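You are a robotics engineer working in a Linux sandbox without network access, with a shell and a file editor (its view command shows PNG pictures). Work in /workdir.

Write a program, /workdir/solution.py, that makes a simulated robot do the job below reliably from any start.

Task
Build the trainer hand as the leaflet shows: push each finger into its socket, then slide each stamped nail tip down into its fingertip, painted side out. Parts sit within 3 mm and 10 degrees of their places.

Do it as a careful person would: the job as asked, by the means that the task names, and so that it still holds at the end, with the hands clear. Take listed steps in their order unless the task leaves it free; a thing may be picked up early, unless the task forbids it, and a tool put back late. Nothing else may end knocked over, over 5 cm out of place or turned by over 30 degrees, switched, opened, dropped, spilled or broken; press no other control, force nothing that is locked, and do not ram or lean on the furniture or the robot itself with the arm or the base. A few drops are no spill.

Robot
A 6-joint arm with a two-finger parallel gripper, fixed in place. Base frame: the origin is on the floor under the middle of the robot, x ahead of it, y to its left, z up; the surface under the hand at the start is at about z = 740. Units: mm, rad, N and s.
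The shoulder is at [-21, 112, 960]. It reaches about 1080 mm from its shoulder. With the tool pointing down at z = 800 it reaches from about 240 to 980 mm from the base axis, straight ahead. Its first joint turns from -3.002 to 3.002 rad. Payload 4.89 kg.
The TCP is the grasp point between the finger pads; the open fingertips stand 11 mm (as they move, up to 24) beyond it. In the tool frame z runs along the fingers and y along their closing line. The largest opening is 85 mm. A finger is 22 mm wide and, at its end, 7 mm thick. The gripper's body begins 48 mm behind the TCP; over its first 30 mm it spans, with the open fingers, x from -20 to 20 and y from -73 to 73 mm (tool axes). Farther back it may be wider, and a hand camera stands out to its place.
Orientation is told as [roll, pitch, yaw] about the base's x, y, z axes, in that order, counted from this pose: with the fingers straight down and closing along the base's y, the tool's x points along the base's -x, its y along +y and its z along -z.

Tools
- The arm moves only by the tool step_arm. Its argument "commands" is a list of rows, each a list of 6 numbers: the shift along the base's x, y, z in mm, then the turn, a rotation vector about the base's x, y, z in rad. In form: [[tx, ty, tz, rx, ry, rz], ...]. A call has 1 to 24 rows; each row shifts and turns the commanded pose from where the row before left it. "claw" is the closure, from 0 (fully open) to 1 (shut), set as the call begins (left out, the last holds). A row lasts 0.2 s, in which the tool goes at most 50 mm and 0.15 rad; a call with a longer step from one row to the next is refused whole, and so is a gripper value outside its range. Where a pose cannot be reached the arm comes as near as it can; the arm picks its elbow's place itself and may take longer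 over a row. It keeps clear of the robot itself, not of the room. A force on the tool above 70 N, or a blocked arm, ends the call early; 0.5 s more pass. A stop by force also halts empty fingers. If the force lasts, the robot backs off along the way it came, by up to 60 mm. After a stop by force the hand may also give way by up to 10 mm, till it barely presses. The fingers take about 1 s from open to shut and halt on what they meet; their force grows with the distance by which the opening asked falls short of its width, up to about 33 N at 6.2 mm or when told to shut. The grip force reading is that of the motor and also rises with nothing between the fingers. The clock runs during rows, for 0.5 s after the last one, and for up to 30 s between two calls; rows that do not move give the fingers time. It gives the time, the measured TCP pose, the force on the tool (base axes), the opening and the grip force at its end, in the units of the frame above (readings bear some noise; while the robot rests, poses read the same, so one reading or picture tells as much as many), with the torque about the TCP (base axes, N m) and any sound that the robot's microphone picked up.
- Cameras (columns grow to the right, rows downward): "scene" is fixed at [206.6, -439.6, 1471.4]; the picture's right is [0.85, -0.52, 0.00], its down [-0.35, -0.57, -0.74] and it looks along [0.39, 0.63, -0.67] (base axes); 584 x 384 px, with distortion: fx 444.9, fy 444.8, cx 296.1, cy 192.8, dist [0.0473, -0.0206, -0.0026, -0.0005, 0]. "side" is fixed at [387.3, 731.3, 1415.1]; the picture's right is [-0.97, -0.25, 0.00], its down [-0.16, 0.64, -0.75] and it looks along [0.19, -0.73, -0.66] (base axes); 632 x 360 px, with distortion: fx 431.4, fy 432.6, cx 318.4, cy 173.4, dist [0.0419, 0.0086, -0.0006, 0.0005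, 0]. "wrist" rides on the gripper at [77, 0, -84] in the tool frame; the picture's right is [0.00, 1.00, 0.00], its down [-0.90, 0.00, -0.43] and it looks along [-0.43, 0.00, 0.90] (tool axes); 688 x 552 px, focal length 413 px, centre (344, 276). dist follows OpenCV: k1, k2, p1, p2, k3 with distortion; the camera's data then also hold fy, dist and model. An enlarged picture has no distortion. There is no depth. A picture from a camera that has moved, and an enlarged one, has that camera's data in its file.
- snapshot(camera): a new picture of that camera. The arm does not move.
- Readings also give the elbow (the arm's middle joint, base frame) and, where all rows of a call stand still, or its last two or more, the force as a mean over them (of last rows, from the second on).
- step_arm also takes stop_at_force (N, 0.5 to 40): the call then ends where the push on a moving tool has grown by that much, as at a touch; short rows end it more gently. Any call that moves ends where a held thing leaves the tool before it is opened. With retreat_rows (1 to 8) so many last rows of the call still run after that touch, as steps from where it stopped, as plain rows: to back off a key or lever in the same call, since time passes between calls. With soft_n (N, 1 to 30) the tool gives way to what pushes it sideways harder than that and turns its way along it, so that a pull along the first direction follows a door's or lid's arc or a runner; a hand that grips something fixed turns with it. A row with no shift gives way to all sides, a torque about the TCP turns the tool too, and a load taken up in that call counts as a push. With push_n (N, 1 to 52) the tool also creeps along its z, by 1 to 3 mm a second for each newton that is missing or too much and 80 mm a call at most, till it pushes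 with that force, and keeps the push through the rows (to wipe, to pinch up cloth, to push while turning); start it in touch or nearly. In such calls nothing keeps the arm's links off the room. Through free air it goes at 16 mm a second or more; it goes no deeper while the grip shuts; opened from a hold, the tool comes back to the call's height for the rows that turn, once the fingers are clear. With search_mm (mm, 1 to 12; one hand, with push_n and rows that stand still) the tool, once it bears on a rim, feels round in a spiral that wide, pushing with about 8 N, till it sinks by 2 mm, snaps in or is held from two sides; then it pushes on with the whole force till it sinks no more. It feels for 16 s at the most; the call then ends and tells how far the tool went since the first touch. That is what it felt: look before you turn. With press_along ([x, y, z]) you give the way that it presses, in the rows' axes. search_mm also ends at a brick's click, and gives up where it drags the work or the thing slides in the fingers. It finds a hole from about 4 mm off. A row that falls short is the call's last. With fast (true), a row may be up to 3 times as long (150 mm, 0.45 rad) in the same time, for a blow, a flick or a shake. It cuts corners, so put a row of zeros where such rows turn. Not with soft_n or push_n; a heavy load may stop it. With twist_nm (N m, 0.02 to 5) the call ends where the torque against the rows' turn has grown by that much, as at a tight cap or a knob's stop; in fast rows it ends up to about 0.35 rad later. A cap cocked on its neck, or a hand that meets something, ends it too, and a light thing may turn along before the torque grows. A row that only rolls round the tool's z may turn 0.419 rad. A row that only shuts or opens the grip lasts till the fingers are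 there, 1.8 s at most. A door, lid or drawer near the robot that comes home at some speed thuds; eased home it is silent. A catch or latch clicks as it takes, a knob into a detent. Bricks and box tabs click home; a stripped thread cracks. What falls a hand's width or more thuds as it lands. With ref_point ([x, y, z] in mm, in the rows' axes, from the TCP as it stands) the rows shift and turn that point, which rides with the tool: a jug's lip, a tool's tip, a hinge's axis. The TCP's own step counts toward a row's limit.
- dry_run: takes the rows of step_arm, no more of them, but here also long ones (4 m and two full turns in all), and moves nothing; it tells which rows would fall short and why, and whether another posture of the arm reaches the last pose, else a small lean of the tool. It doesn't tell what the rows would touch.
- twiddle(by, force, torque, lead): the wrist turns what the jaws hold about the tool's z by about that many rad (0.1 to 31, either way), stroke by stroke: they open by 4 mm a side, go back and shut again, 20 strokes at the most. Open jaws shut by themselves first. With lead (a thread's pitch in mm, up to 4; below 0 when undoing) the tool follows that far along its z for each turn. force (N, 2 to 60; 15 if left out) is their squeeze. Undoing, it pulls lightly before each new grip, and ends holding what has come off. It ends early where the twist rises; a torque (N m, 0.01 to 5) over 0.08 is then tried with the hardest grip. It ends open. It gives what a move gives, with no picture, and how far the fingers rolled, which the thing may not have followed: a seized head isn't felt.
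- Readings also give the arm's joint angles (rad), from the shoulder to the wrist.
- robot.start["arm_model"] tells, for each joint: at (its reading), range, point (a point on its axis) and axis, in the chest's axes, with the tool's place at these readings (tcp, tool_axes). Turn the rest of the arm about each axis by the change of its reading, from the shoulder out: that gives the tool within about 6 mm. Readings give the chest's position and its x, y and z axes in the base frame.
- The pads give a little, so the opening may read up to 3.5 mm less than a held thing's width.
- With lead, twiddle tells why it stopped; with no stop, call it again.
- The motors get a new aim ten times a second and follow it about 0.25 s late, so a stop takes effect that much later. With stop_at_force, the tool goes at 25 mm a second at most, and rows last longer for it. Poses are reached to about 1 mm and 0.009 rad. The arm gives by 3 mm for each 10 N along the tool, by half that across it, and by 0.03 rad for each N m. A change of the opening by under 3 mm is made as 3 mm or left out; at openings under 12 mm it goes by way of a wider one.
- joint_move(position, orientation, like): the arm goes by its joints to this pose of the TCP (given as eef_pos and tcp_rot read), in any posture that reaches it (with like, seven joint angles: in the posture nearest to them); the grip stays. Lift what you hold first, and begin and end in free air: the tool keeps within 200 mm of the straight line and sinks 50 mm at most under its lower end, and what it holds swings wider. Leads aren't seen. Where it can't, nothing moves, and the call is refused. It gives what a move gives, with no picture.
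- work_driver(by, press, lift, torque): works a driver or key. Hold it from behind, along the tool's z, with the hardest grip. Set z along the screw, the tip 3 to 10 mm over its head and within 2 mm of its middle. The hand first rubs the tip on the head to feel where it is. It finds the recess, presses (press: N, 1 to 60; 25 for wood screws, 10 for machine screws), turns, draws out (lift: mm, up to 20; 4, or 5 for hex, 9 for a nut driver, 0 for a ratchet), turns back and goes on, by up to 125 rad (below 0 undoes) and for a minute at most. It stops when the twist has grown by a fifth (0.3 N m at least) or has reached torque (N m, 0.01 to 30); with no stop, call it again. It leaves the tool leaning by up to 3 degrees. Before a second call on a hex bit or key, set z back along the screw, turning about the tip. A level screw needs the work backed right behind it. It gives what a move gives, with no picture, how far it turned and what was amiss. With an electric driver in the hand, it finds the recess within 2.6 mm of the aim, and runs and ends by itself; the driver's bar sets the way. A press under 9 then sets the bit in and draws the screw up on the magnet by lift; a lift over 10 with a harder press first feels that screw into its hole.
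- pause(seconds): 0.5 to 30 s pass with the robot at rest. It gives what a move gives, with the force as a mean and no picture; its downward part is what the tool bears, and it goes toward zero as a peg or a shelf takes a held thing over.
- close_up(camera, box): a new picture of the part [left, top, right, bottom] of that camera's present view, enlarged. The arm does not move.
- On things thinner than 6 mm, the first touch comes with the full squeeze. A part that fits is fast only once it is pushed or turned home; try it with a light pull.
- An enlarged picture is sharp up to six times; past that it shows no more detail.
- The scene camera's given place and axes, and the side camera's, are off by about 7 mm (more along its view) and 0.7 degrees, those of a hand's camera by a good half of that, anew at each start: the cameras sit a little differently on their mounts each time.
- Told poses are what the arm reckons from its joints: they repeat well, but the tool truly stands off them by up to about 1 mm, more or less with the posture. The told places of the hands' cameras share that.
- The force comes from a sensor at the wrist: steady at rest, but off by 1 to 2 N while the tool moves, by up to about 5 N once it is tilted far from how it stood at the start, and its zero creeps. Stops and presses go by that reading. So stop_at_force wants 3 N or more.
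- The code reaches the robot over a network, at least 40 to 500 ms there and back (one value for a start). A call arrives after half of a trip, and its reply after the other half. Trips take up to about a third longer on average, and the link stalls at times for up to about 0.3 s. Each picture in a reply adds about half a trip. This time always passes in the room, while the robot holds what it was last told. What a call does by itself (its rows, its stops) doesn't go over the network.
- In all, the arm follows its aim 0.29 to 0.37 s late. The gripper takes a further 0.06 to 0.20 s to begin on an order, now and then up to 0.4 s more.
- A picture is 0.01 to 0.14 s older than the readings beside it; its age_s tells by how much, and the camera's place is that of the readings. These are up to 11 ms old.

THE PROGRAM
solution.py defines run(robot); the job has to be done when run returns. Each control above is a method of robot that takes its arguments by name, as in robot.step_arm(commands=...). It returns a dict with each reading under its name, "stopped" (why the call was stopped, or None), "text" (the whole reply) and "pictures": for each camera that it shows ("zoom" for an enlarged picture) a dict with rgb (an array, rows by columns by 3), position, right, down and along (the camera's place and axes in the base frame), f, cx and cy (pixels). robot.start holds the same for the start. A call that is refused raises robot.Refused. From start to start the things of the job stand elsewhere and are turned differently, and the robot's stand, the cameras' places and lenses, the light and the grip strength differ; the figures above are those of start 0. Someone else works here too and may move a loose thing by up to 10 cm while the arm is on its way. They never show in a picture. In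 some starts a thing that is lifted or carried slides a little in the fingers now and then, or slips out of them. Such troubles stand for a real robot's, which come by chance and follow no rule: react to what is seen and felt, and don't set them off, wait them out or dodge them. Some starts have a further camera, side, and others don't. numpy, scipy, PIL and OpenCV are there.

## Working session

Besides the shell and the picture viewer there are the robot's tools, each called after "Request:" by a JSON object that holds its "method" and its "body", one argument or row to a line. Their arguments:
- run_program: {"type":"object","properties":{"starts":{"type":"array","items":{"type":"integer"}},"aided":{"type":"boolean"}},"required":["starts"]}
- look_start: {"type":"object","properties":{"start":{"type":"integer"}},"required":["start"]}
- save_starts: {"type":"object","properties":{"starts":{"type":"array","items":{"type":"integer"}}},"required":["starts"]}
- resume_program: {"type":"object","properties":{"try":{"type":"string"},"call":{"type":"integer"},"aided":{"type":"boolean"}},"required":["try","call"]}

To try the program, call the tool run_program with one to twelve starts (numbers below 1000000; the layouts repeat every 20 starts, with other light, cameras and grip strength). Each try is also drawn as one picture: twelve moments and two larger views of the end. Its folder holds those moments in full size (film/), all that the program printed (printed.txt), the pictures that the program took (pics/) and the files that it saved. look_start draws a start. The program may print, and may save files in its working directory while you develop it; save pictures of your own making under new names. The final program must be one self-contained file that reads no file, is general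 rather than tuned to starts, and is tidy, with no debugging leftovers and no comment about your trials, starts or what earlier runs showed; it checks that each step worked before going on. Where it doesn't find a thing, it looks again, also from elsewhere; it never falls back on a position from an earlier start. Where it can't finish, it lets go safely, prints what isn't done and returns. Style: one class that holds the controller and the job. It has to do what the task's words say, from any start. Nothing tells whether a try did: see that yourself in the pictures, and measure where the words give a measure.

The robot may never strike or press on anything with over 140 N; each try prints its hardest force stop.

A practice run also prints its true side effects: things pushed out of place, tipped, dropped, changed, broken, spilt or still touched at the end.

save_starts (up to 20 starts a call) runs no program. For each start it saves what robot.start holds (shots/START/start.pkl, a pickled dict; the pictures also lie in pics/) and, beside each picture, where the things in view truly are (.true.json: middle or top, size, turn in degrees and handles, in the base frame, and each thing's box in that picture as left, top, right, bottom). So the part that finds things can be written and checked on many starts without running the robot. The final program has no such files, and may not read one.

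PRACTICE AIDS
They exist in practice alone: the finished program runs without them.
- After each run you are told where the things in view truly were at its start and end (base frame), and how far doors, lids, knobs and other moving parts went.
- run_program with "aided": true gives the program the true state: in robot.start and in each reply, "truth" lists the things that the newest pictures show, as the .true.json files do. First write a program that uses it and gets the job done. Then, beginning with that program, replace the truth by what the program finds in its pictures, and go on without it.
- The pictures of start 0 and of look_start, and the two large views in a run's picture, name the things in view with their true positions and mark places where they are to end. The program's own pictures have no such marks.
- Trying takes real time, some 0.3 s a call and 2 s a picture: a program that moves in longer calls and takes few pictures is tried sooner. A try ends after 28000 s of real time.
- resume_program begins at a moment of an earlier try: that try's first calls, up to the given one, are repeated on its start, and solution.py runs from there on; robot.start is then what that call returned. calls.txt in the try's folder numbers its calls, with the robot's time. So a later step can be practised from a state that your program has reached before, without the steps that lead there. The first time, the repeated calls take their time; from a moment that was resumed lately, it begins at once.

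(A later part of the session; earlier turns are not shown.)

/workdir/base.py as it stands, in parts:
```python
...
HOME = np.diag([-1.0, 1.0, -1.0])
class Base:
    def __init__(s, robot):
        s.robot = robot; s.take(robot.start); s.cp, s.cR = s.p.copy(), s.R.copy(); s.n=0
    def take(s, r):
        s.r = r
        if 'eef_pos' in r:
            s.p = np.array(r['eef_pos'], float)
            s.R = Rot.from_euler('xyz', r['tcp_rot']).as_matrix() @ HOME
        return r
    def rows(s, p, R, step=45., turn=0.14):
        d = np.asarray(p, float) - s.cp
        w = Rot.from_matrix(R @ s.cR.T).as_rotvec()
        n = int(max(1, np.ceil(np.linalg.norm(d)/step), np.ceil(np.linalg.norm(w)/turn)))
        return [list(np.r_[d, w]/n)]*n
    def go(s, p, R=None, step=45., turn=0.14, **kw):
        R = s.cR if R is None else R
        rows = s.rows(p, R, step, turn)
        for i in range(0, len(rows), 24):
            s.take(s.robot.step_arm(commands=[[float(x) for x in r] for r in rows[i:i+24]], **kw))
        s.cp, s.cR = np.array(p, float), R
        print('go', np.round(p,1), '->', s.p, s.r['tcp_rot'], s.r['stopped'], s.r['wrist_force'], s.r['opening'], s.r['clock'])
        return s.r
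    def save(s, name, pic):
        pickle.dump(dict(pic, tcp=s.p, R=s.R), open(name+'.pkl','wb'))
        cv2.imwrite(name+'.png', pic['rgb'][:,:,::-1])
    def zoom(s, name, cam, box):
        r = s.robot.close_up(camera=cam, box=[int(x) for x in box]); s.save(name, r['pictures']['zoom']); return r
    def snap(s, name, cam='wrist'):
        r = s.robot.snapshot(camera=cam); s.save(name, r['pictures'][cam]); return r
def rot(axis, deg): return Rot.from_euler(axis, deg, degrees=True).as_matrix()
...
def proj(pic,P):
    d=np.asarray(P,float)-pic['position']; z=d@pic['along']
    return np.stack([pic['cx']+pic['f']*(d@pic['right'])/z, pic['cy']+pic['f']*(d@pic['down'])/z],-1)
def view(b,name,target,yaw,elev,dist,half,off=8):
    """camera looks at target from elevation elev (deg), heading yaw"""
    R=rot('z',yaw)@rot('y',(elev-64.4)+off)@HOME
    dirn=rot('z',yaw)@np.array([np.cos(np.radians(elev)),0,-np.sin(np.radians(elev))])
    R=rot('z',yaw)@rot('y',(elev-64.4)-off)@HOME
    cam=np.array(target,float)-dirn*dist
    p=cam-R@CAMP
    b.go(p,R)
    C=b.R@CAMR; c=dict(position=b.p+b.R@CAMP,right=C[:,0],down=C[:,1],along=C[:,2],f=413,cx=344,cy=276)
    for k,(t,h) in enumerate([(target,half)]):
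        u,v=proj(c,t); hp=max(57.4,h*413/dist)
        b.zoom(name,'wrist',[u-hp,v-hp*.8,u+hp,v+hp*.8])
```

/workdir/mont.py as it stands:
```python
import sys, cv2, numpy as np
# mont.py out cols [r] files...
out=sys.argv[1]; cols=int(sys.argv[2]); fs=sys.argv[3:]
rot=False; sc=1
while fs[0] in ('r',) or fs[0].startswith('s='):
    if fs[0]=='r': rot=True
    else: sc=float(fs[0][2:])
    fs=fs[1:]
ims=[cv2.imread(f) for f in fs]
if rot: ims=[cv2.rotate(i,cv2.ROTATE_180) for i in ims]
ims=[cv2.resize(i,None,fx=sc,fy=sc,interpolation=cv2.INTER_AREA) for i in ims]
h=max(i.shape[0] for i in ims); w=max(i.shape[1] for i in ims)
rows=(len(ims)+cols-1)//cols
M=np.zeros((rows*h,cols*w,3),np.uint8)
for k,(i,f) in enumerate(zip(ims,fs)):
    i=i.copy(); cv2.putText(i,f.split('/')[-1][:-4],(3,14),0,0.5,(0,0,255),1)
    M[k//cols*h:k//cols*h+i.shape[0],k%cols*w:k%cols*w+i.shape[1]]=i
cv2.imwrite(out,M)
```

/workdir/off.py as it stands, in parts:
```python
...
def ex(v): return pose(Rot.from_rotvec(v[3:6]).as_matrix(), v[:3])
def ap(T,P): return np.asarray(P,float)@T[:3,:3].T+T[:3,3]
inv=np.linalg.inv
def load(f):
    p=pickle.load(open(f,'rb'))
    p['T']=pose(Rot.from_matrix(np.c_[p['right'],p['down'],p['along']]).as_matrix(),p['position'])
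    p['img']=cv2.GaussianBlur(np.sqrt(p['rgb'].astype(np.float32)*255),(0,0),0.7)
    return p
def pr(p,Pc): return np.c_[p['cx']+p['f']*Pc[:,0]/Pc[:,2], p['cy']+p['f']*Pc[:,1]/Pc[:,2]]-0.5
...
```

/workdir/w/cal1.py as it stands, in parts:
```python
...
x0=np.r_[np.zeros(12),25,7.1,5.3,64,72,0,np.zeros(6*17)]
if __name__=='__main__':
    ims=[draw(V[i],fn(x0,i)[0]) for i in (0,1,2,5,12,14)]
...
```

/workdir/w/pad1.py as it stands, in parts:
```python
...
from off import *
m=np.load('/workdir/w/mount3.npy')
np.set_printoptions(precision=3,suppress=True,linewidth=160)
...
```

Request:
{"method": "run_program", "body": {
  "starts": [3]
}}

```text
start 3: the program ran to its end; ended at 64 s after 47 calls; force stops 0; side effects: tip middle is still touched; picture: runs/007_start3/film.png
truly, at the start (base frame, mm): trainer long finger middle [575.0, 464.0, 798.0], turned -76.0 degrees; trainer thumb middle [615.0, 440.0, 758.0], turned -162.0 degrees; trainer medium finger middle [575.0, 380.0, 791.0], turned -112.0 degrees; trainer little finger middle [575.0, 338.0, 784.0], turned -82.0 degrees; trainer medium finger middle [575.0, 296.0, 791.0], turned -65.0 degrees; blue swirl nail tip middle [573.0, 69.0, 765.0], turned -90.0 degrees; white snowflake nail tip middle [573.0, 27.0, 765.0], turned -90.0 degrees; blue swirl nail tip middle [573.0, -15.0, 765.0], turned -90.0 degrees; teal penguin nail tip middle [573.0, -57.0, 765.0], turned -90.0 degrees; blue swirl nail tip middle [573.0, -99.0, 765.0], turned -90.0 degrees; trainer palm middle [595.0, 181.0, 798.0], turned -90.0 degrees; blue parts board middle [595.0, 180.0, 752.0], turned -90.0 degrees; trainer hand leaflet middle [877.0, 197.0, 873.0], turned -98.0 degrees
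truly, at the end (base frame, mm): trainer long finger middle [575.0, 464.0, 798.0], turned -76.0 degrees; trainer thumb middle [615.0, 440.0, 758.0], turned -162.0 degrees; trainer medium finger middle [595.0, 213.0, 875.0], turned -90.0 degrees; trainer little finger middle [575.0, 338.0, 784.0], turned -82.0 degrees; trainer medium finger middle [575.0, 296.0, 791.0], turned -65.0 degrees; blue swirl nail tip middle [573.0, 69.0, 765.0], turned -90.0 degrees; white snowflake nail tip middle [573.0, 27.0, 765.0], turned -90.0 degrees; blue swirl nail tip middle [591.0, 214.0, 941.0], turned -90.0 degrees; teal penguin nail tip middle [573.0, -57.0, 765.0], turned -90.0 degrees; blue swirl nail tip middle [573.0, -99.0, 765.0], turned -90.0 degrees; trainer palm middle [595.0, 181.0, 798.0], turned -90.0 degrees; blue parts board middle [595.0, 180.0, 752.0], turned -90.0 degrees; trainer hand leaflet middle [877.0, 197.0, 873.0], turned -98.0 degrees
39.4] [0.0, 0.0, 1.571] None [-0.1, -0.2, -0.1] 17.2 13.8
   938.4 [595.1, 212.7, 938.5] [0.3, -0.3, -0.1] [0.05, 0.03, 0.0] 17.2 None []
   937.4 [595.2, 212.6, 937.2] [0.0, -0.1, 0.0] [-0.01, 0.01, 0.01] 17.2 None []
   936.4 [595.2, 212.9, 936.4] [0.4, -0.2, -0.1] [0.02, 0.07, 0.01] 17.2 None []
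   935.4 [595.2, 212.6, 935.1] [-0.2, -0.3, 0.0] [0.03, -0.02, 0.03] 17.2 None []
   934.4 [595.2, 212.7, 934.3] [-0.1, -0.2, -0.2] [0.04, -0.03, 0.02] 17.2 None []
   933.4 [595.3, 212.7, 933.3] [0.0, -0.4, 0.0] [0.07, -0.01, 0.01] 17.2 None []
   932.4 [595.3, 212.7, 932.0] [0.1, -0.1, 0.0] [0.01, 0.0, 0.02] 17.2 None []
   931.4 [595.3, 212.7, 931.3] [0.1, -0.3, 0.1] [0.03, 0.03, 0.02] 17.2 None []
   930.4 [595.1, 212.7, 930.1] [0.1, -0.4, 0.0] [0.07, 0.02, 0.02] 17.2 None []
   929.4 [595.2, 212.7, 930.1] [0.1, -0.2, -0.1] [0.03, 0.0, 0.0] 17.2 None []
   928.4 [595.3, 212.7, 929.2] [0.3, -0.5, 0.0] [0.08, 0.03, 0.03] 17.2 None []
   927.4 [595.4, 212.9, 927.8] [0.2, -0.2, 0.0] [0.03, 0.03, 0.02] 17.2 None []
   926.4 [595.3, 212.7, 926.7] [0.3, -0.5, -0.2] [0.07, 0.05, 0.01] 17.2 None []
   925.4 [595.2, 212.8, 925.7] [0.2, -0.3, -0.2] [0.06, 0.02, 0.02] 17.2 None []
   924.4 [595.3, 212.6, 924.5] [0.1, -0.2, -0.3] [0.0, 0.02, 0.01] 17.2 None []
   923.4 [595.2, 212.8, 923.7] [0.4, -0.4, 0.1] [0.07, 0.06, 0.0] 17.2 None []
   922.4 [595.2, 212.8, 922.7] [0.3, -0.1, -0.1] [0.02, 0.05, 0.02] 17.2 None []
   921.4 [595.2, 212.8, 922.4] [0.0, -0.3, 1.9] [0.07, 0.01, 0.01] 17.2 None []
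   920.4 [595.2, 212.8, 922.3] [-0.5, -0.2, 4.9] [0.05, 0.01, 0.02] 17.2 None []
   919.4 [595.2, 212.8, 922.3] [-0.8, -0.4, 7.3] [0.05, 0.06, 0.0] 17.2 None []
   918.4 [595.2, 212.9, 922.3] [-1.3, -0.5, 9.8] [0.04, 0.08, 0.0] 17.2 None []
   917.4 [595.3, 212.9, 922.3] [-1.7, -0.5, 12.0] [0.04, 0.1, 0.0] 17.2 None []
[595.3 212.9 922.3] [0.2, -0.4, 3.0]
claw 0.6 34.3 0.1 48.6
go [ 595.   213.3 1000. ] -> [ 595.1  212.9 1000.6] [-0.002, 0.0, 1.571] None [0.1, -0.2, 0.0] 34.3 49.8
go [ 573  -15 1000] -> [ 573.1  -16.4 1000. ] [-0.002, -0.001, 1.571] None [0.0, 0.1, 0.2] 12.5 52.5
go [573.  -15.  794.4] -> [573.3 -15.9 795. ] [0.0, 0.0, 1.571] None [0.4, -0.4, 0.1] 12.5 55.1
claw 1 3.3 19.9 57.0
go [573 -15 830] -> [572.8 -16.  830.8] [-0.002, 0.0, 1.571] None [0.0, -0.5, -0.2] 3.3 58.6
go [ 573  -15 1000] -> [ 572.6  -15.8 1000.7] [-0.002, 0.0, 1.571] None [0.5, -0.4, -0.3] 3.3 60.3
go [590.5 213.3 971.4] -> [590.2 213.2 971.5] [-0.002, 0.0, 1.571] None [0.3, -0.6, 0.1] 3.3 62.4
```

```bash
cd /workdir/runs/007_start3; head -32 printed.txt | cut -c1-200; python3 ../../mont.py ../../w/m.png 3 r s=0.8 f_pre.png f_hand.png f_done.png n_pre.png n_hand.png;  python3 ../../mont.py ../../w/m2.png 2 f_hand_s*.png n_hand_s*.png
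```

```text
go [575 380 960] -> [575.2 379.5 960.1] [-0.003, 0.005, 1.187] None [0.3, 0.0, 0.1] 34.3 2.6
go [575.  380.  838.4] -> [575.5 379.7 838.5] [-0.002, 0.003, 1.183] None [0.4, -0.1, 0.1] 34.3 4.4
claw 1 17.2 25.1 6.3
go [575 380 880] -> [575.2 379.4 880.2] [-0.002, 0.003, 1.183] None [0.0, -0.2, -0.5] 17.2 8.2
go [575 380 980] -> [574.9 379.2 980.3] [-0.002, 0.003, 1.183] None [-0.2, -0.3, -0.4] 17.2 9.6
go [595.  213.3 944.4] -> [595.2 212.7 944.8] [-0.002, 0.0, 1.571] None [-0.1, -0.1, -0.3] 17.2 11.5
go [595.  213.3 939.4] -> [595.2 212.6 939.4] [0.0, 0.0, 1.571] None [-0.1, -0.2, -0.1] 17.2 13.8
   938.4 [595.1, 212.7, 938.5] [0.3, -0.3, -0.1] [0.05, 0.03, 0.0] 17.2 None []
   937.4 [595.2, 212.6, 937.2] [0.0, -0.1, 0.0] [-0.01, 0.01, 0.01] 17.2 None []
   936.4 [595.2, 212.9, 936.4] [0.4, -0.2, -0.1] [0.02, 0.07, 0.01] 17.2 None []
   935.4 [595.2, 212.6, 935.1] [-0.2, -0.3, 0.0] [0.03, -0.02, 0.03] 17.2 None []
   934.4 [595.2, 212.7, 934.3] [-0.1, -0.2, -0.2] [0.04, -0.03, 0.02] 17.2 None []
   933.4 [595.3, 212.7, 933.3] [0.0, -0.4, 0.0] [0.07, -0.01, 0.01] 17.2 None []
   932.4 [595.3, 212.7, 932.0] [0.1, -0.1, 0.0] [0.01, 0.0, 0.02] 17.2 None []
   931.4 [595.3, 212.7, 931.3] [0.1, -0.3, 0.1] [0.03, 0.03, 0.02] 17.2 None []
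   930.4 [595.1, 212.7, 930.1] [0.1, -0.4, 0.0] [0.07, 0.02, 0.02] 17.2 None []
   929.4 [595.2, 212.7, 930.1] [0.1, -0.2, -0.1] [0.03, 0.0, 0.0] 17.2 None []
   928.4 [595.3, 212.7, 929.2] [0.3, -0.5, 0.0] [0.08, 0.03, 0.03] 17.2 None []
   927.4 [595.4, 212.9, 927.8] [0.2, -0.2, 0.0] [0.03, 0.03, 0.02] 17.2 None []
   926.4 [595.3, 212.7, 926.7] [0.3, -0.5, -0.2] [0.07, 0.05, 0.01] 17.2 None []
   925.4 [595.2, 212.8, 925.7] [0.2, -0.3, -0.2] [0.06, 0.02, 0.02] 17.2 None []
   924.4 [595.3, 212.6, 924.5] [0.1, -0.2, -0.3] [0.0, 0.02, 0.01] 17.2 None []
   923.4 [595.2, 212.8, 923.7] [0.4, -0.4, 0.1] [0.07, 0.06, 0.0] 17.2 None []
   922.4 [595.2, 212.8, 922.7] [0.3, -0.1, -0.1] [0.02, 0.05, 0.02] 17.2 None []
   921.4 [595.2, 212.8, 922.4] [0.0, -0.3, 1.9] [0.07, 0.01, 0.01] 17.2 None []
   920.4 [595.2, 212.8, 922.3] [-0.5, -0.2, 4.9] [0.05, 0.01, 0.02] 17.2 None []
   919.4 [595.2, 212.8, 922.3] [-0.8, -0.4, 7.3] [0.05, 0.06, 0.0] 17.2 None []
   918.4 [595.2, 212.9, 922.3] [-1.3, -0.5, 9.8] [0.04, 0.08, 0.0] 17.2 None []
   917.4 [595.3, 212.9, 922.3] [-1.7, -0.5, 12.0] [0.04, 0.1, 0.0] 17.2 None []
[595.3 212.9 922.3] [0.2, -0.4, 3.0]
claw 0.6 34.3 0.1 48.6
go [ 595.   213.3 1000. ] -> [ 595.1  212.9 1000.6] [-0.002, 0.0, 1.571] None [0.1, -0.2, 0.0] 34.3 49.8
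```

View /workdir/w/m.png

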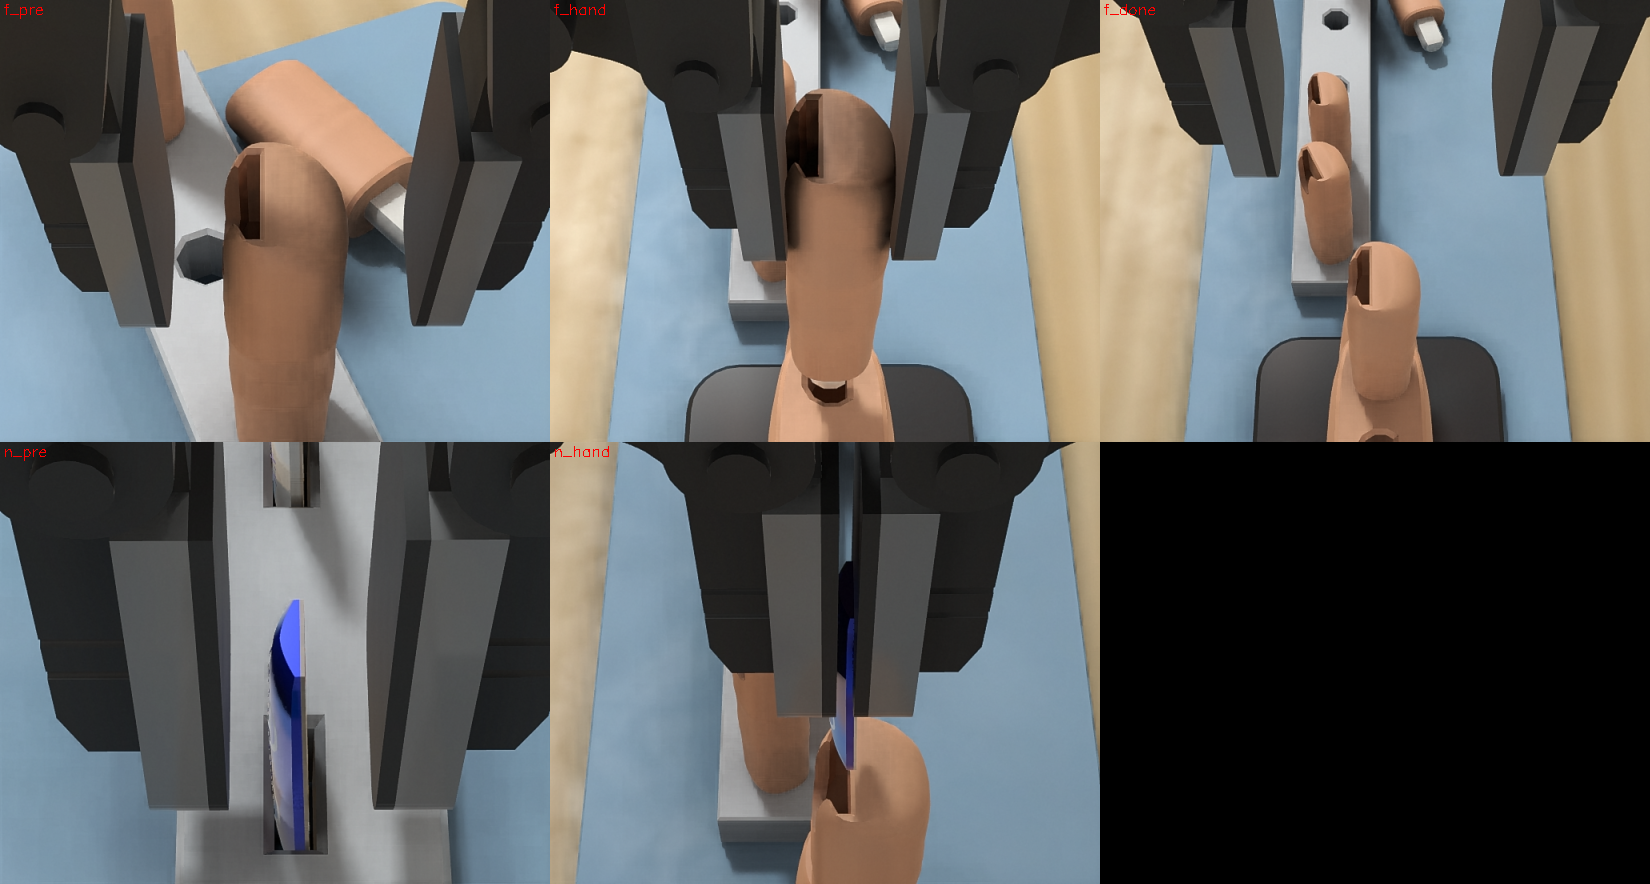

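View /workdir/w/m2.png

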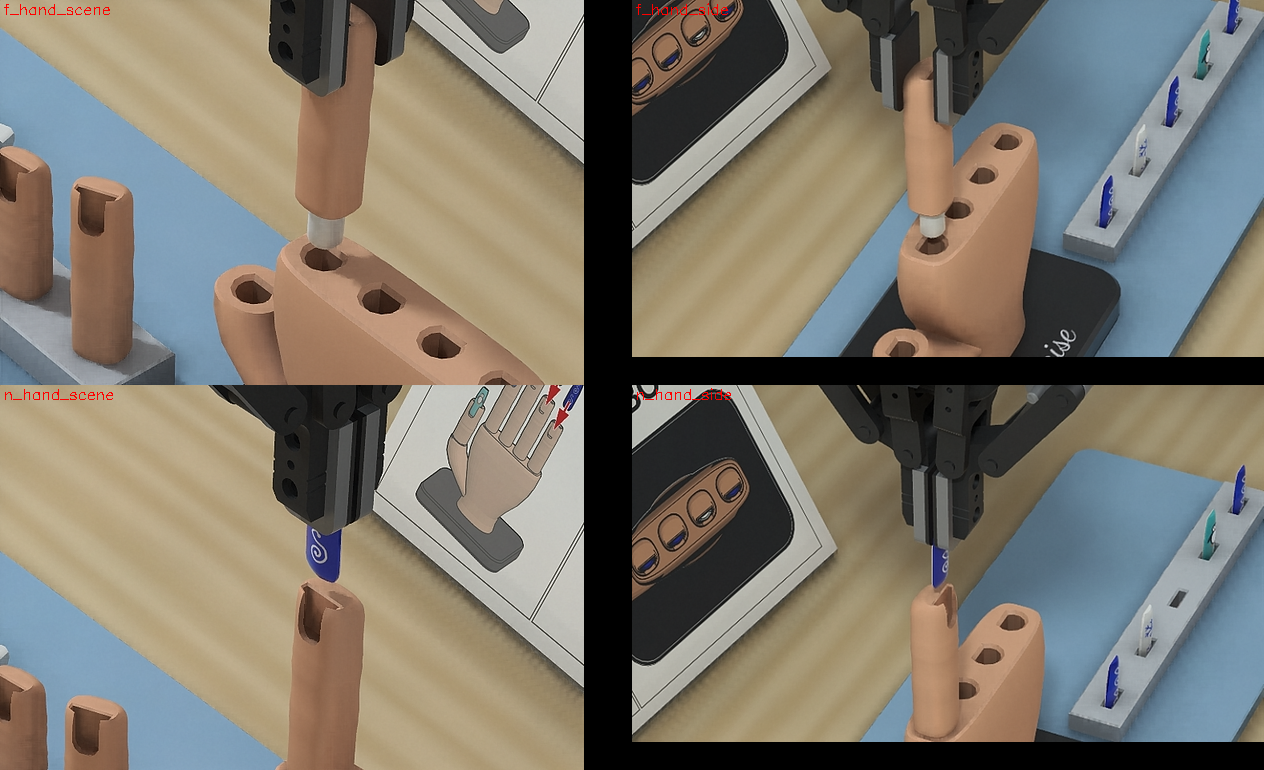

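```bash
cd /workdir; cat base.py > solution.py; cat >> solution.py <<'EOF'
def run(robot):
    print(list(robot.start))
    r=robot.pause(seconds=0.5); robot.start.update({k:v for k,v in r.items() if k!='pictures'})
    b = Base(robot)
    def claw(c):
        b.take(robot.step_arm(commands=[[0]*6],claw=c)); print('claw',c,b.r['opening'],b.r['grasp_force'],b.r['clock'])
    def down(n,dz,lim):
        for k in range(n):
            r=b.take(robot.step_arm(commands=[[0,0,-dz,0,0,0],[0]*6,[0]*6])); b.cp=b.cp-[0,0,dz]
            print('  ',b.cp[2].round(1),r['eef_pos'],r['wrist_force'],r['opening'],r['stopped'],[l for l in r['text'].split('\n') if 'sound' in l or 'heard' in l or 'click' in l])
            if abs(r['wrist_force'][2])>lim: break
    b.go(b.cp-[0,0,6])
    down(20,2,30)
    print('pull'); down(10,-2,40)
    b.go(b.cp+[0,0,5]); claw(0.6)
    b.go([595,213.3,924]); b.zoom('n_done','wrist',[264,280,424,450])
    b.go([595,213.3,922.4]); claw(1)
    down(10,2,35)
    print('pull'); down(12,-2,40)
    b.go([595,213.3,922.4]); claw(0.6)
    b.go([595,213.3,1000])
EOF
```

```text
(no output)
```

Request:
{"method": "resume_program", "body": {
  "try": "007_start3",
  "call": 47
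}}

```text
start 3: the program ran to its end; ended at 151 s after 62 calls; force stops 0; side effects: none; picture: runs/008_start3/film.png
truly, at the start (base frame, mm): trainer long finger middle [575.0, 464.0, 798.0], turned -76.0 degrees; trainer thumb middle [615.0, 440.0, 758.0], turned -162.0 degrees; trainer medium finger middle [575.0, 380.0, 791.0], turned -112.0 degrees; trainer little finger middle [575.0, 338.0, 784.0], turned -82.0 degrees; trainer medium finger middle [575.0, 296.0, 791.0], turned -65.0 degrees; blue swirl nail tip middle [573.0, 69.0, 765.0], turned -90.0 degrees; white snowflake nail tip middle [573.0, 27.0, 765.0], turned -90.0 degrees; blue swirl nail tip middle [573.0, -15.0, 765.0], turned -90.0 degrees; teal penguin nail tip middle [573.0, -57.0, 765.0], turned -90.0 degrees; blue swirl nail tip middle [573.0, -99.0, 765.0], turned -90.0 degrees; trainer palm middle [595.0, 181.0, 798.0], turned -90.0 degrees; blue parts board middle [595.0, 180.0, 752.0], turned -90.0 degrees; trainer hand leaflet middle [877.0, 197.0, 873.0], turned -98.0 degrees
truly, at the end (base frame, mm): trainer long finger middle [575.0, 464.0, 798.0], turned -76.0 degrees; trainer thumb middle [615.0, 440.0, 758.0], turned -162.0 degrees; trainer medium finger middle [596.0, 213.0, 875.0], turned -90.0 degrees; trainer little finger middle [575.0, 338.0, 784.0], turned -82.0 degrees; trainer medium finger middle [575.0, 296.0, 791.0], turned -65.0 degrees; blue swirl nail tip middle [573.0, 69.0, 765.0], turned -90.0 degrees; white snowflake nail tip middle [573.0, 27.0, 765.0], turned -90.0 degrees; blue swirl nail tip middle [591.0, 213.0, 920.0], turned -89.0 degrees; teal penguin nail tip middle [573.0, -57.0, 765.0], turned -90.0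 degrees; blue swirl nail tip middle [573.0, -99.0, 765.0], turned -90.0 degrees; trainer palm middle [596.0, 181.0, 798.0], turned -90.0 degrees; blue parts board middle [595.0, 180.0, 752.0], turned -90.0 degrees; trainer hand leaflet middle [877.0, 197.0, 873.0], turned -98.0 degrees
 []
   931.5 [590.7, 213.2, 941.4] [-2.8, 0.5, 22.3] 3.3 None []
   933.5 [590.6, 213.1, 941.4] [-1.6, 0.7, 18.0] 3.3 None []
   935.5 [590.8, 213.2, 941.4] [-1.9, -0.9, 13.5] 3.3 None []
   937.5 [590.6, 213.0, 941.4] [0.1, 0.6, 8.9] 3.3 None []
   939.5 [590.7, 213.2, 941.4] [-0.1, -0.3, 4.6] 3.3 None []
   941.5 [590.7, 213.2, 941.6] [0.0, -0.7, 0.6] 3.3 None []
   943.5 [590.7, 213.0, 943.8] [-0.2, -0.8, 0.0] 3.3 None []
   945.5 [590.9, 213.2, 945.6] [-0.2, -0.7, 0.0] 3.3 None []
   947.5 [590.8, 213.0, 947.5] [-0.1, -0.9, 0.1] 3.3 None []
go [590.2 212.6 952.5] -> [590.6 212.9 952.6] [-0.002, 0.0, 1.571] None [-0.2, -0.6, 0.0] 3.3 109.4
claw 0.6 34.0 0.1 110.9
go [595.  213.3 924. ] -> [595.1 213.5 924.3] [0.0, 0.0, 1.571] None [-0.1, -0.7, 0.0] 34.0 112.0
go [595.  213.3 922.4] -> [594.9 213.  923.2] [-0.002, 0.0, 1.571] None [0.4, -0.8, 0.4] 34.0 113.4
claw 1 17.2 25.1 114.9
   920.4 [594.9, 213.0, 923.2] [-0.1, -0.5, 5.0] 17.2 None []
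   918.4 [595.0, 213.0, 923.1] [-0.8, -1.0, 9.5] 17.2 None []
   916.4 [595.2, 213.0, 923.1] [-1.4, -0.9, 14.0] 17.2 None []
   914.4 [595.9, 213.3, 922.7] [-1.8, -1.0, 18.2] 17.2 None []
   912.4 [596.0, 213.4, 922.7] [-2.4, -2.5, 22.4] 17.2 None []
   910.4 [596.2, 213.5, 922.6] [-3.0, -2.8, 26.8] 17.2 None []
   908.4 [596.1, 213.4, 921.5] [-2.5, -1.1, 28.5] 17.2 None []
   906.4 [596.1, 213.4, 917.9] [-1.7, -0.8, 25.8] 17.2 None []
   904.4 [596.2, 213.4, 917.6] [-1.9, -1.1, 28.7] 17.2 None []
   902.4 [596.1, 213.6, 914.0] [-2.0, -1.1, 26.0] 17.2 None []
pull
   904.4 [596.1, 213.6, 914.0] [-1.0, -1.1, 22.9] 17.2 None []
   906.4 [596.1, 213.6, 914.0] [-0.2, -0.9, 18.2] 17.2 None []
   908.4 [596.1, 213.6, 914.0] [0.9, -1.0, 13.6] 17.2 None []
   910.4 [596.2, 213.4, 914.0] [0.1, 0.6, 9.6] 17.2 None []
   912.4 [595.9, 213.5, 914.0] [-0.2, -1.0, 3.5] 17.2 None []
   914.4 [595.9, 213.5, 914.1] [0.0, -0.8, 0.6] 17.2 None []
   916.4 [595.9, 213.4, 916.0] [-0.2, -1.0, 0.3] 17.2 None []
   918.4 [595.9, 213.5, 917.9] [0.3, -0.6, 0.3] 17.2 None []
   920.4 [595.7, 213.5, 920.8] [0.4, -0.7, 0.1] 17.2 None []
   922.4 [595.8, 213.5, 922.6] [0.3, -0.9, 0.0] 17.2 None []
   924.4 [595.9, 213.6, 924.3] [-0.2, -0.6, 0.2] 17.2 None []
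   926.4 [595.7, 213.3, 926.6] [-0.1, -0.7, -0.1] 17.2 None []
go [595.  213.3 922.4] -> [595.9 213.3 922.2] [-0.002, 0.0, 1.571] None [0.2, -0.7, 0.3] 17.2 148.2
claw 0.6 34.3 0.1 149.7
go [ 595.   213.3 1000. ] -> [ 595.9  213.2 1000.3] [-0.002, 0.0, 1.571] None [0.0, -0.7, 0.2] 34.3 150.9
```

```bash
cd /workdir/runs/008*; head -40 printed.txt | cut -c1-120
```

```text
['stopped', 'text', 'clock', 'eef_pos', 'tcp_rot', 'wrist_force', 'ft_torque', 'opening', 'grasp_force', 'joint angles',
go [590.2 212.6 965.5] -> [590.2 212.7 965.2] [0.0, 0.0, 1.571] None [0.2, -0.8, -0.2] 3.3 65.9
   963.5 [590.2, 212.5, 963.2] [0.1, -0.5, 0.3] 3.3 None []
   961.5 [590.3, 212.5, 961.3] [0.3, -0.7, 0.1] 3.3 None []
   959.5 [590.3, 212.5, 959.5] [-0.1, -0.6, 0.2] 3.3 None []
   957.5 [590.4, 212.5, 957.1] [0.1, -0.5, 0.1] 3.3 None []
   955.5 [590.0, 212.7, 955.4] [0.3, -0.6, 0.0] 3.3 None []
   953.5 [590.3, 212.6, 953.3] [0.1, -0.4, 0.2] 3.3 None []
   951.5 [590.3, 212.5, 951.4] [-0.1, -0.5, -0.1] 3.3 None []
   949.5 [590.0, 212.5, 950.3] [-0.5, -0.9, 2.6] 3.3 None []
   947.5 [590.0, 212.5, 950.2] [-0.7, -0.8, 5.1] 3.3 None []
   945.5 [590.2, 212.5, 950.2] [-1.1, -0.9, 9.5] 3.3 None []
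   943.5 [590.7, 212.4, 950.1] [-1.7, -1.1, 13.6] 3.3 None []
   941.5 [591.1, 212.4, 950.1] [-2.4, -1.1, 18.1] 3.3 None []
   939.5 [591.1, 212.8, 950.0] [-2.6, -2.2, 22.2] 3.3 None []
   937.5 [591.3, 212.6, 949.1] [-2.9, -0.3, 24.7] 3.3 None []
   935.5 [591.6, 212.6, 946.8] [-3.5, -0.6, 24.8] 3.3 None []
   933.5 [590.4, 213.2, 941.9] [-1.6, 0.3, 18.3] 3.3 None []
   931.5 [590.7, 213.1, 941.7] [-2.4, 0.2, 22.4] 3.3 None []
   929.5 [590.9, 213.1, 941.4] [-3.8, 0.3, 26.6] 3.3 None []
   927.5 [590.6, 213.2, 941.4] [-4.9, 0.3, 31.3] 3.3 None []
pull
   929.5 [590.9, 213.2, 941.4] [-4.5, -1.4, 27.0] 3.3 None []
   931.5 [590.7, 213.2, 941.4] [-2.8, 0.5, 22.3] 3.3 None []
   933.5 [590.6, 213.1, 941.4] [-1.6, 0.7, 18.0] 3.3 None []
   935.5 [590.8, 213.2, 941.4] [-1.9, -0.9, 13.5] 3.3 None []
   937.5 [590.6, 213.0, 941.4] [0.1, 0.6, 8.9] 3.3 None []
   939.5 [590.7, 213.2, 941.4] [-0.1, -0.3, 4.6] 3.3 None []
   941.5 [590.7, 213.2, 941.6] [0.0, -0.7, 0.6] 3.3 None []
   943.5 [590.7, 213.0, 943.8] [-0.2, -0.8, 0.0] 3.3 None []
   945.5 [590.9, 213.2, 945.6] [-0.2, -0.7, 0.0] 3.3 None []
   947.5 [590.8, 213.0, 947.5] [-0.1, -0.9, 0.1] 3.3 None []
go [590.2 212.6 952.5] -> [590.6 212.9 952.6] [-0.002, 0.0, 1.571] None [-0.2, -0.6, 0.0] 3.3 109.4
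claw 0.6 34.0 0.1 110.9
go [595.  213.3 924. ] -> [595.1 213.5 924.3] [0.0, 0.0, 1.571] None [-0.1, -0.7, 0.0] 34.0 112.0
go [595.  213.3 922.4] -> [594.9 213.  923.2] [-0.002, 0.0, 1.571] None [0.4, -0.8, 0.4] 34.0 113.4
claw 1 17.2 25.1 114.9
   920.4 [594.9, 213.0, 923.2] [-0.1, -0.5, 5.0] 17.2 None []
   918.4 [595.0, 213.0, 923.1] [-0.8, -1.0, 9.5] 17.2 None []
   916.4 [595.2, 213.0, 923.1] [-1.4, -0.9, 14.0] 17.2 None []
```

```bash
cd /workdir
cat > w/rect.py <<'EOF'
import sys; sys.path.insert(0,'/workdir')
from off import *
m=np.load('/workdir/w/mount3.npy'); OFF=np.array([-0.84,-0.52,-0.5])
def rect(f,O,U,W,ur,wr,s,g=5):
    p=load(f); M=inv(p['T']@ex(m))
    w,u=np.meshgrid(np.arange(wr[1],wr[0],-1/s),np.arange(ur[0],ur[1],1/s),indexing='ij')
    P=np.array(O)+OFF+u.reshape(-1,1)*np.array(U)+w.reshape(-1,1)*np.array(W)
    uv=pr(p,ap(M,P)).reshape(*u.shape,2).astype(np.float32)
    im=cv2.remap(p['rgb'][:,:,::-1],uv[...,0],uv[...,1],cv2.INTER_CUBIC); o=im.copy()
    for a in np.arange(np.ceil(ur[0]/g)*g,ur[1],g):
        x=int(round((a-ur[0])*s)); cv2.line(o,(x,0),(x,9999),(0,255,0),1); cv2.putText(im,f'{a:.0f}',(x+2,12),0,.4,(0,0,255))
    for a in np.arange(np.ceil(wr[0]/g)*g,wr[1],g):
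        y=int(round((wr[1]-a)*s)); cv2.line(o,(0,y),(9999,y),(0,255,0),1); cv2.putText(im,f'{a:.0f}',(2,y-2),0,.4,(0,0,255))
    return cv2.addWeighted(im,.75,o,.25,0)
def ax(d): a=np.radians(d); return np.array([np.cos(a),np.sin(a),0]),np.array([-np.sin(a),np.cos(a),0])
if __name__=='__main__':
    D='/workdir/runs/004_start3/'; Z=(0,0,1)
    ims=[]
    for f,c,y in (('a_ftop',(575,338,818),8),('a_ftop2',(575,380,832),-22),('a_ftop3',(575,464,846),14)):
        X,Y=ax(y); ims.append(rect(D+f+'.pkl',c,-Y,X,(-12.5,12.5),(-12.5,12.5),20,2))
    X,Y=ax(8)
    r2=[rect(D+'a_ffront2.pkl',np.array((575,338,820))-0*X,(0,-1,0),Z,(-12.5,12.5),(-22,3),20,2),
        rect(D+'a_fside2.pkl',(575,464,848),(-1,0,0),Z,(-12.5,12.5),(-22,3),20,2),
        rect(D+'a_nfront.pkl',(573.5,-15,782),(0,-1,0),Z,(-12.5,12.5),(-23,2),20,2)]
    cv2.imwrite('/workdir/w/m.png',np.vstack([np.hstack(ims),np.hstack(r2)]))
EOF
python3 w/rect.py
```

```text
(no output)
```

View /workdir/w/m.png

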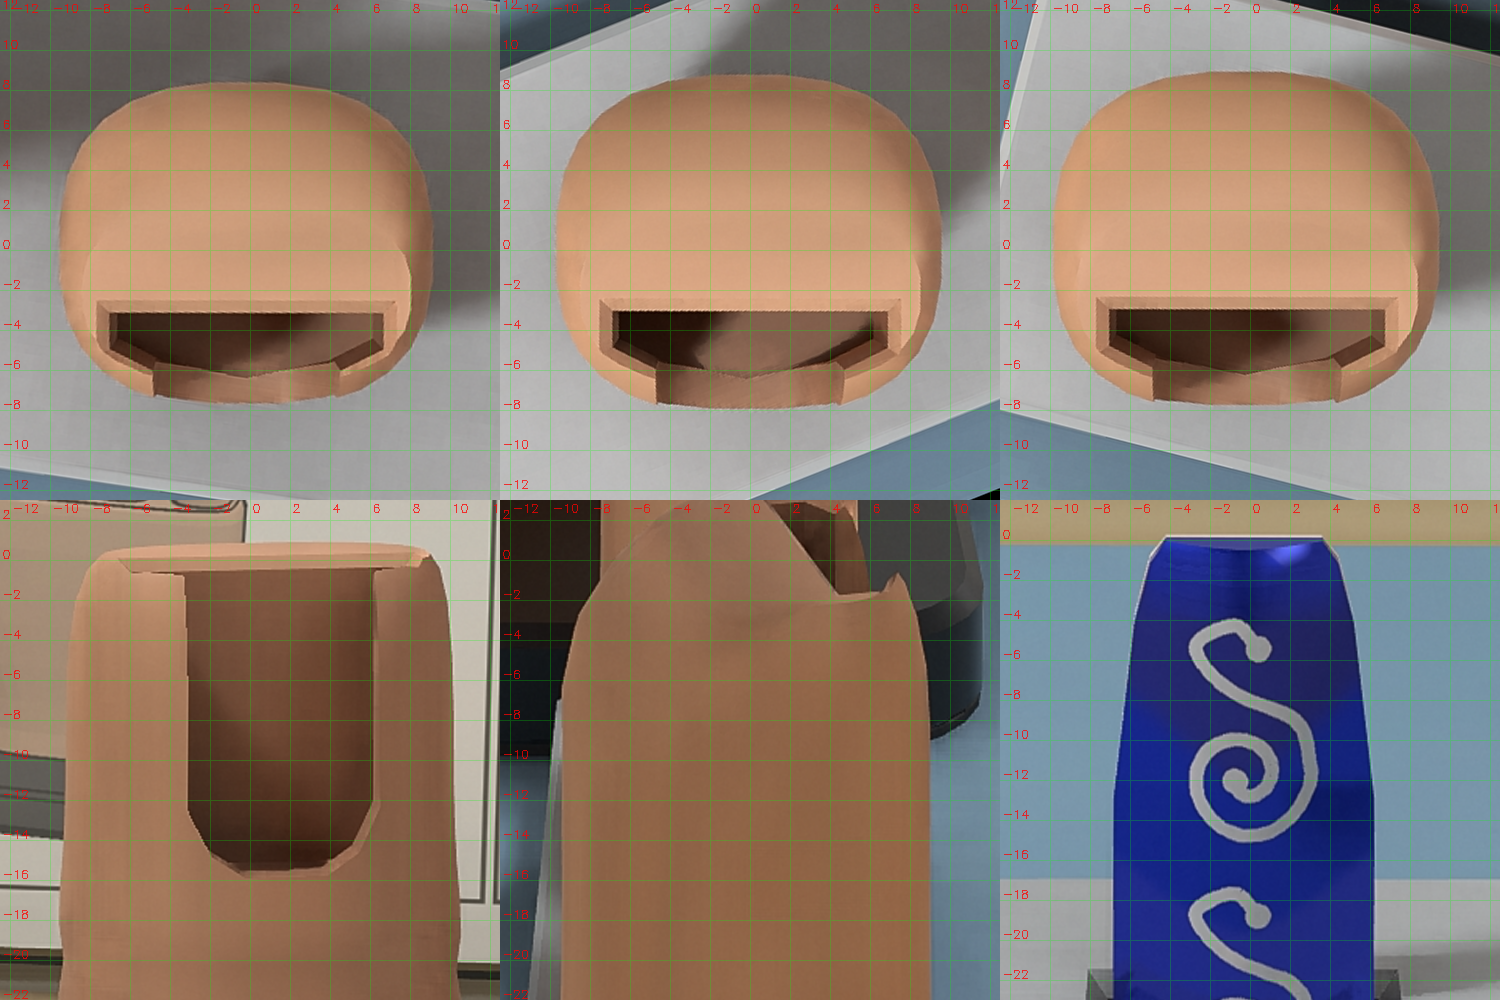

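```bash
cd /workdir; python3 - <<'EOF'
import re
s=open('base.py').read()
s=s.replace("        s.cp, s.cR = np.array(p, float), R\n        print(","        s.cp, s.cR = np.array(p, float), R\n        if np.linalg.norm(s.p-s.cp)>4 and s.r['wrist_force'][2]<5: print('SHORT',s.r['stopped'],s.r['text'][-300:]); s.cp,s.cR=s.p.copy(),s.R.copy()\n        if s.loud: print(")
s=s.replace("class Base:\n","class Base:\n    loud=False\n")
s=s.replace("    b.go(p,R)\n","    b.go(p,R); b.take(b.robot.pause(seconds=0.5))\n")
open('base.py','w').write(s)
EOF
cat base.py > solution.py; cat >> solution.py <<'EOF'
def run(robot):
    b = Base(robot)
    def claw(c):
        b.take(robot.step_arm(commands=[[0]*6],claw=c)); print('claw',c,b.r['opening'],b.r['grasp_force'],b.r['clock'])
    def far(name,P,h=50):
        for cam in ('scene','side'):
            u,v=proj(robot.start['pictures'][cam],P); b.zoom(name+'_'+cam,cam,[u-h,v-h*.6,u+h,v+h*.6])
    def tip(w): return 11+np.sqrt(57.5**2-(w/2-5.7)**2)-44
    b.go([500,400,1000])
    # lying thumb
    for k,(yaw,el) in enumerate([(0,90),(-90,60),(-90,88)]):
        view(b,f'tl{k}',[615,440,758],yaw,el,230,45,off=3)
    b.go([560,400,1000],HOME)
    for nm,c,L in (('lo',(575,464,806),84),('me',(575,380,799),70),('li',(575,338,792),56)):
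        for k,(yaw,el) in enumerate([(0,25),(50,40),(-50,40)]):
            view(b,f'{nm}{k}',c,yaw,el,220,L*.72,off=3)
        b.go(b.cp+[0,0,60])
    b.go([560,400,1000],HOME)
    # end to end grasp of thumb, lay it in the open
    R=rot('z',18)@HOME
    b.go([615,440,900],R,claw=0.13)
    b.go([615,440,751+tip(62)],R,step=25,stop_at_force=8); print(b.p,b.r['stopped'],b.r['wrist_force'])
    claw(1)
    b.go([615,440,900],R); b.zoom('th_end','wrist',[194,230,494,470])
    R=rot('z',-90)@HOME
    b.go([420,300,900],R); b.go([420,300,743.5+tip(62)],R,step=25); claw(0.1)
    b.go([420,300,900],R); b.go([420,300,900],HOME)
    view(b,'tl3',[420,300,750],0,88,200,45,off=3)
EOF
```

```text
(no output)
```

Request:
{"method": "run_program", "body": {
  "starts": [3]
}}

```text
start 3: the program ran to its end; ended at 93 s after 55 calls; force stops 0; side effects: none; picture: runs/009_start3/film.png
truly, at the start (base frame, mm): trainer long finger middle [575.0, 464.0, 798.0], turned -76.0 degrees; trainer thumb middle [615.0, 440.0, 758.0], turned -162.0 degrees; trainer medium finger middle [575.0, 380.0, 791.0], turned -112.0 degrees; trainer little finger middle [575.0, 338.0, 784.0], turned -82.0 degrees; trainer medium finger middle [575.0, 296.0, 791.0], turned -65.0 degrees; blue swirl nail tip middle [573.0, 69.0, 765.0], turned -90.0 degrees; white snowflake nail tip middle [573.0, 27.0, 765.0], turned -90.0 degrees; blue swirl nail tip middle [573.0, -15.0, 765.0], turned -90.0 degrees; teal penguin nail tip middle [573.0, -57.0, 765.0], turned -90.0 degrees; blue swirl nail tip middle [573.0, -99.0, 765.0], turned -90.0 degrees; trainer palm middle [595.0, 181.0, 798.0], turned -90.0 degrees; blue parts board middle [595.0, 180.0, 752.0], turned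 -90.0 degrees; trainer hand leaflet middle [877.0, 197.0, 873.0], turned -98.0 degrees
truly, at the end (base frame, mm): trainer long finger middle [575.0, 464.0, 798.0], turned -76.0 degrees; trainer thumb middle [421.0, 299.0, 750.0], turned 90.0 degrees; trainer medium finger middle [575.0, 380.0, 791.0], turned -112.0 degrees; trainer little finger middle [575.0, 338.0, 784.0], turned -82.0 degrees; trainer medium finger middle [575.0, 296.0, 791.0], turned -65.0 degrees; blue swirl nail tip middle [573.0, 69.0, 765.0], turned -90.0 degrees; white snowflake nail tip middle [573.0, 27.0, 765.0], turned -90.0 degrees; blue swirl nail tip middle [573.0, -15.0, 765.0], turned -90.0 degrees; teal penguin nail tip middle [573.0, -57.0, 765.0], turned -90.0 degrees; blue swirl nail tip middle [573.0, -99.0, 765.0], turned -90.0 degrees; trainer palm middle [595.0, 181.0, 798.0], turned -90.0 degrees; blue parts board middle [595.0, 180.0, 752.0], turned -90.0 degrees; trainer hand leaflet middle [877.0, 197.0, 873.0], turned -98.0 degrees
[615.9 438.1 770.6] None [0.1, -0.8, 0.1]
claw 1 62.0 24.5 75.7
claw 0.1 77.2 0.1 84.8
```

```bash
cd /workdir/runs/009*; python3 ../../mont.py ../../w/m.png 5 r s=0.5 tl?.png th_end.png lo?.png me?.png li?.png
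```

```text
(no output)
```

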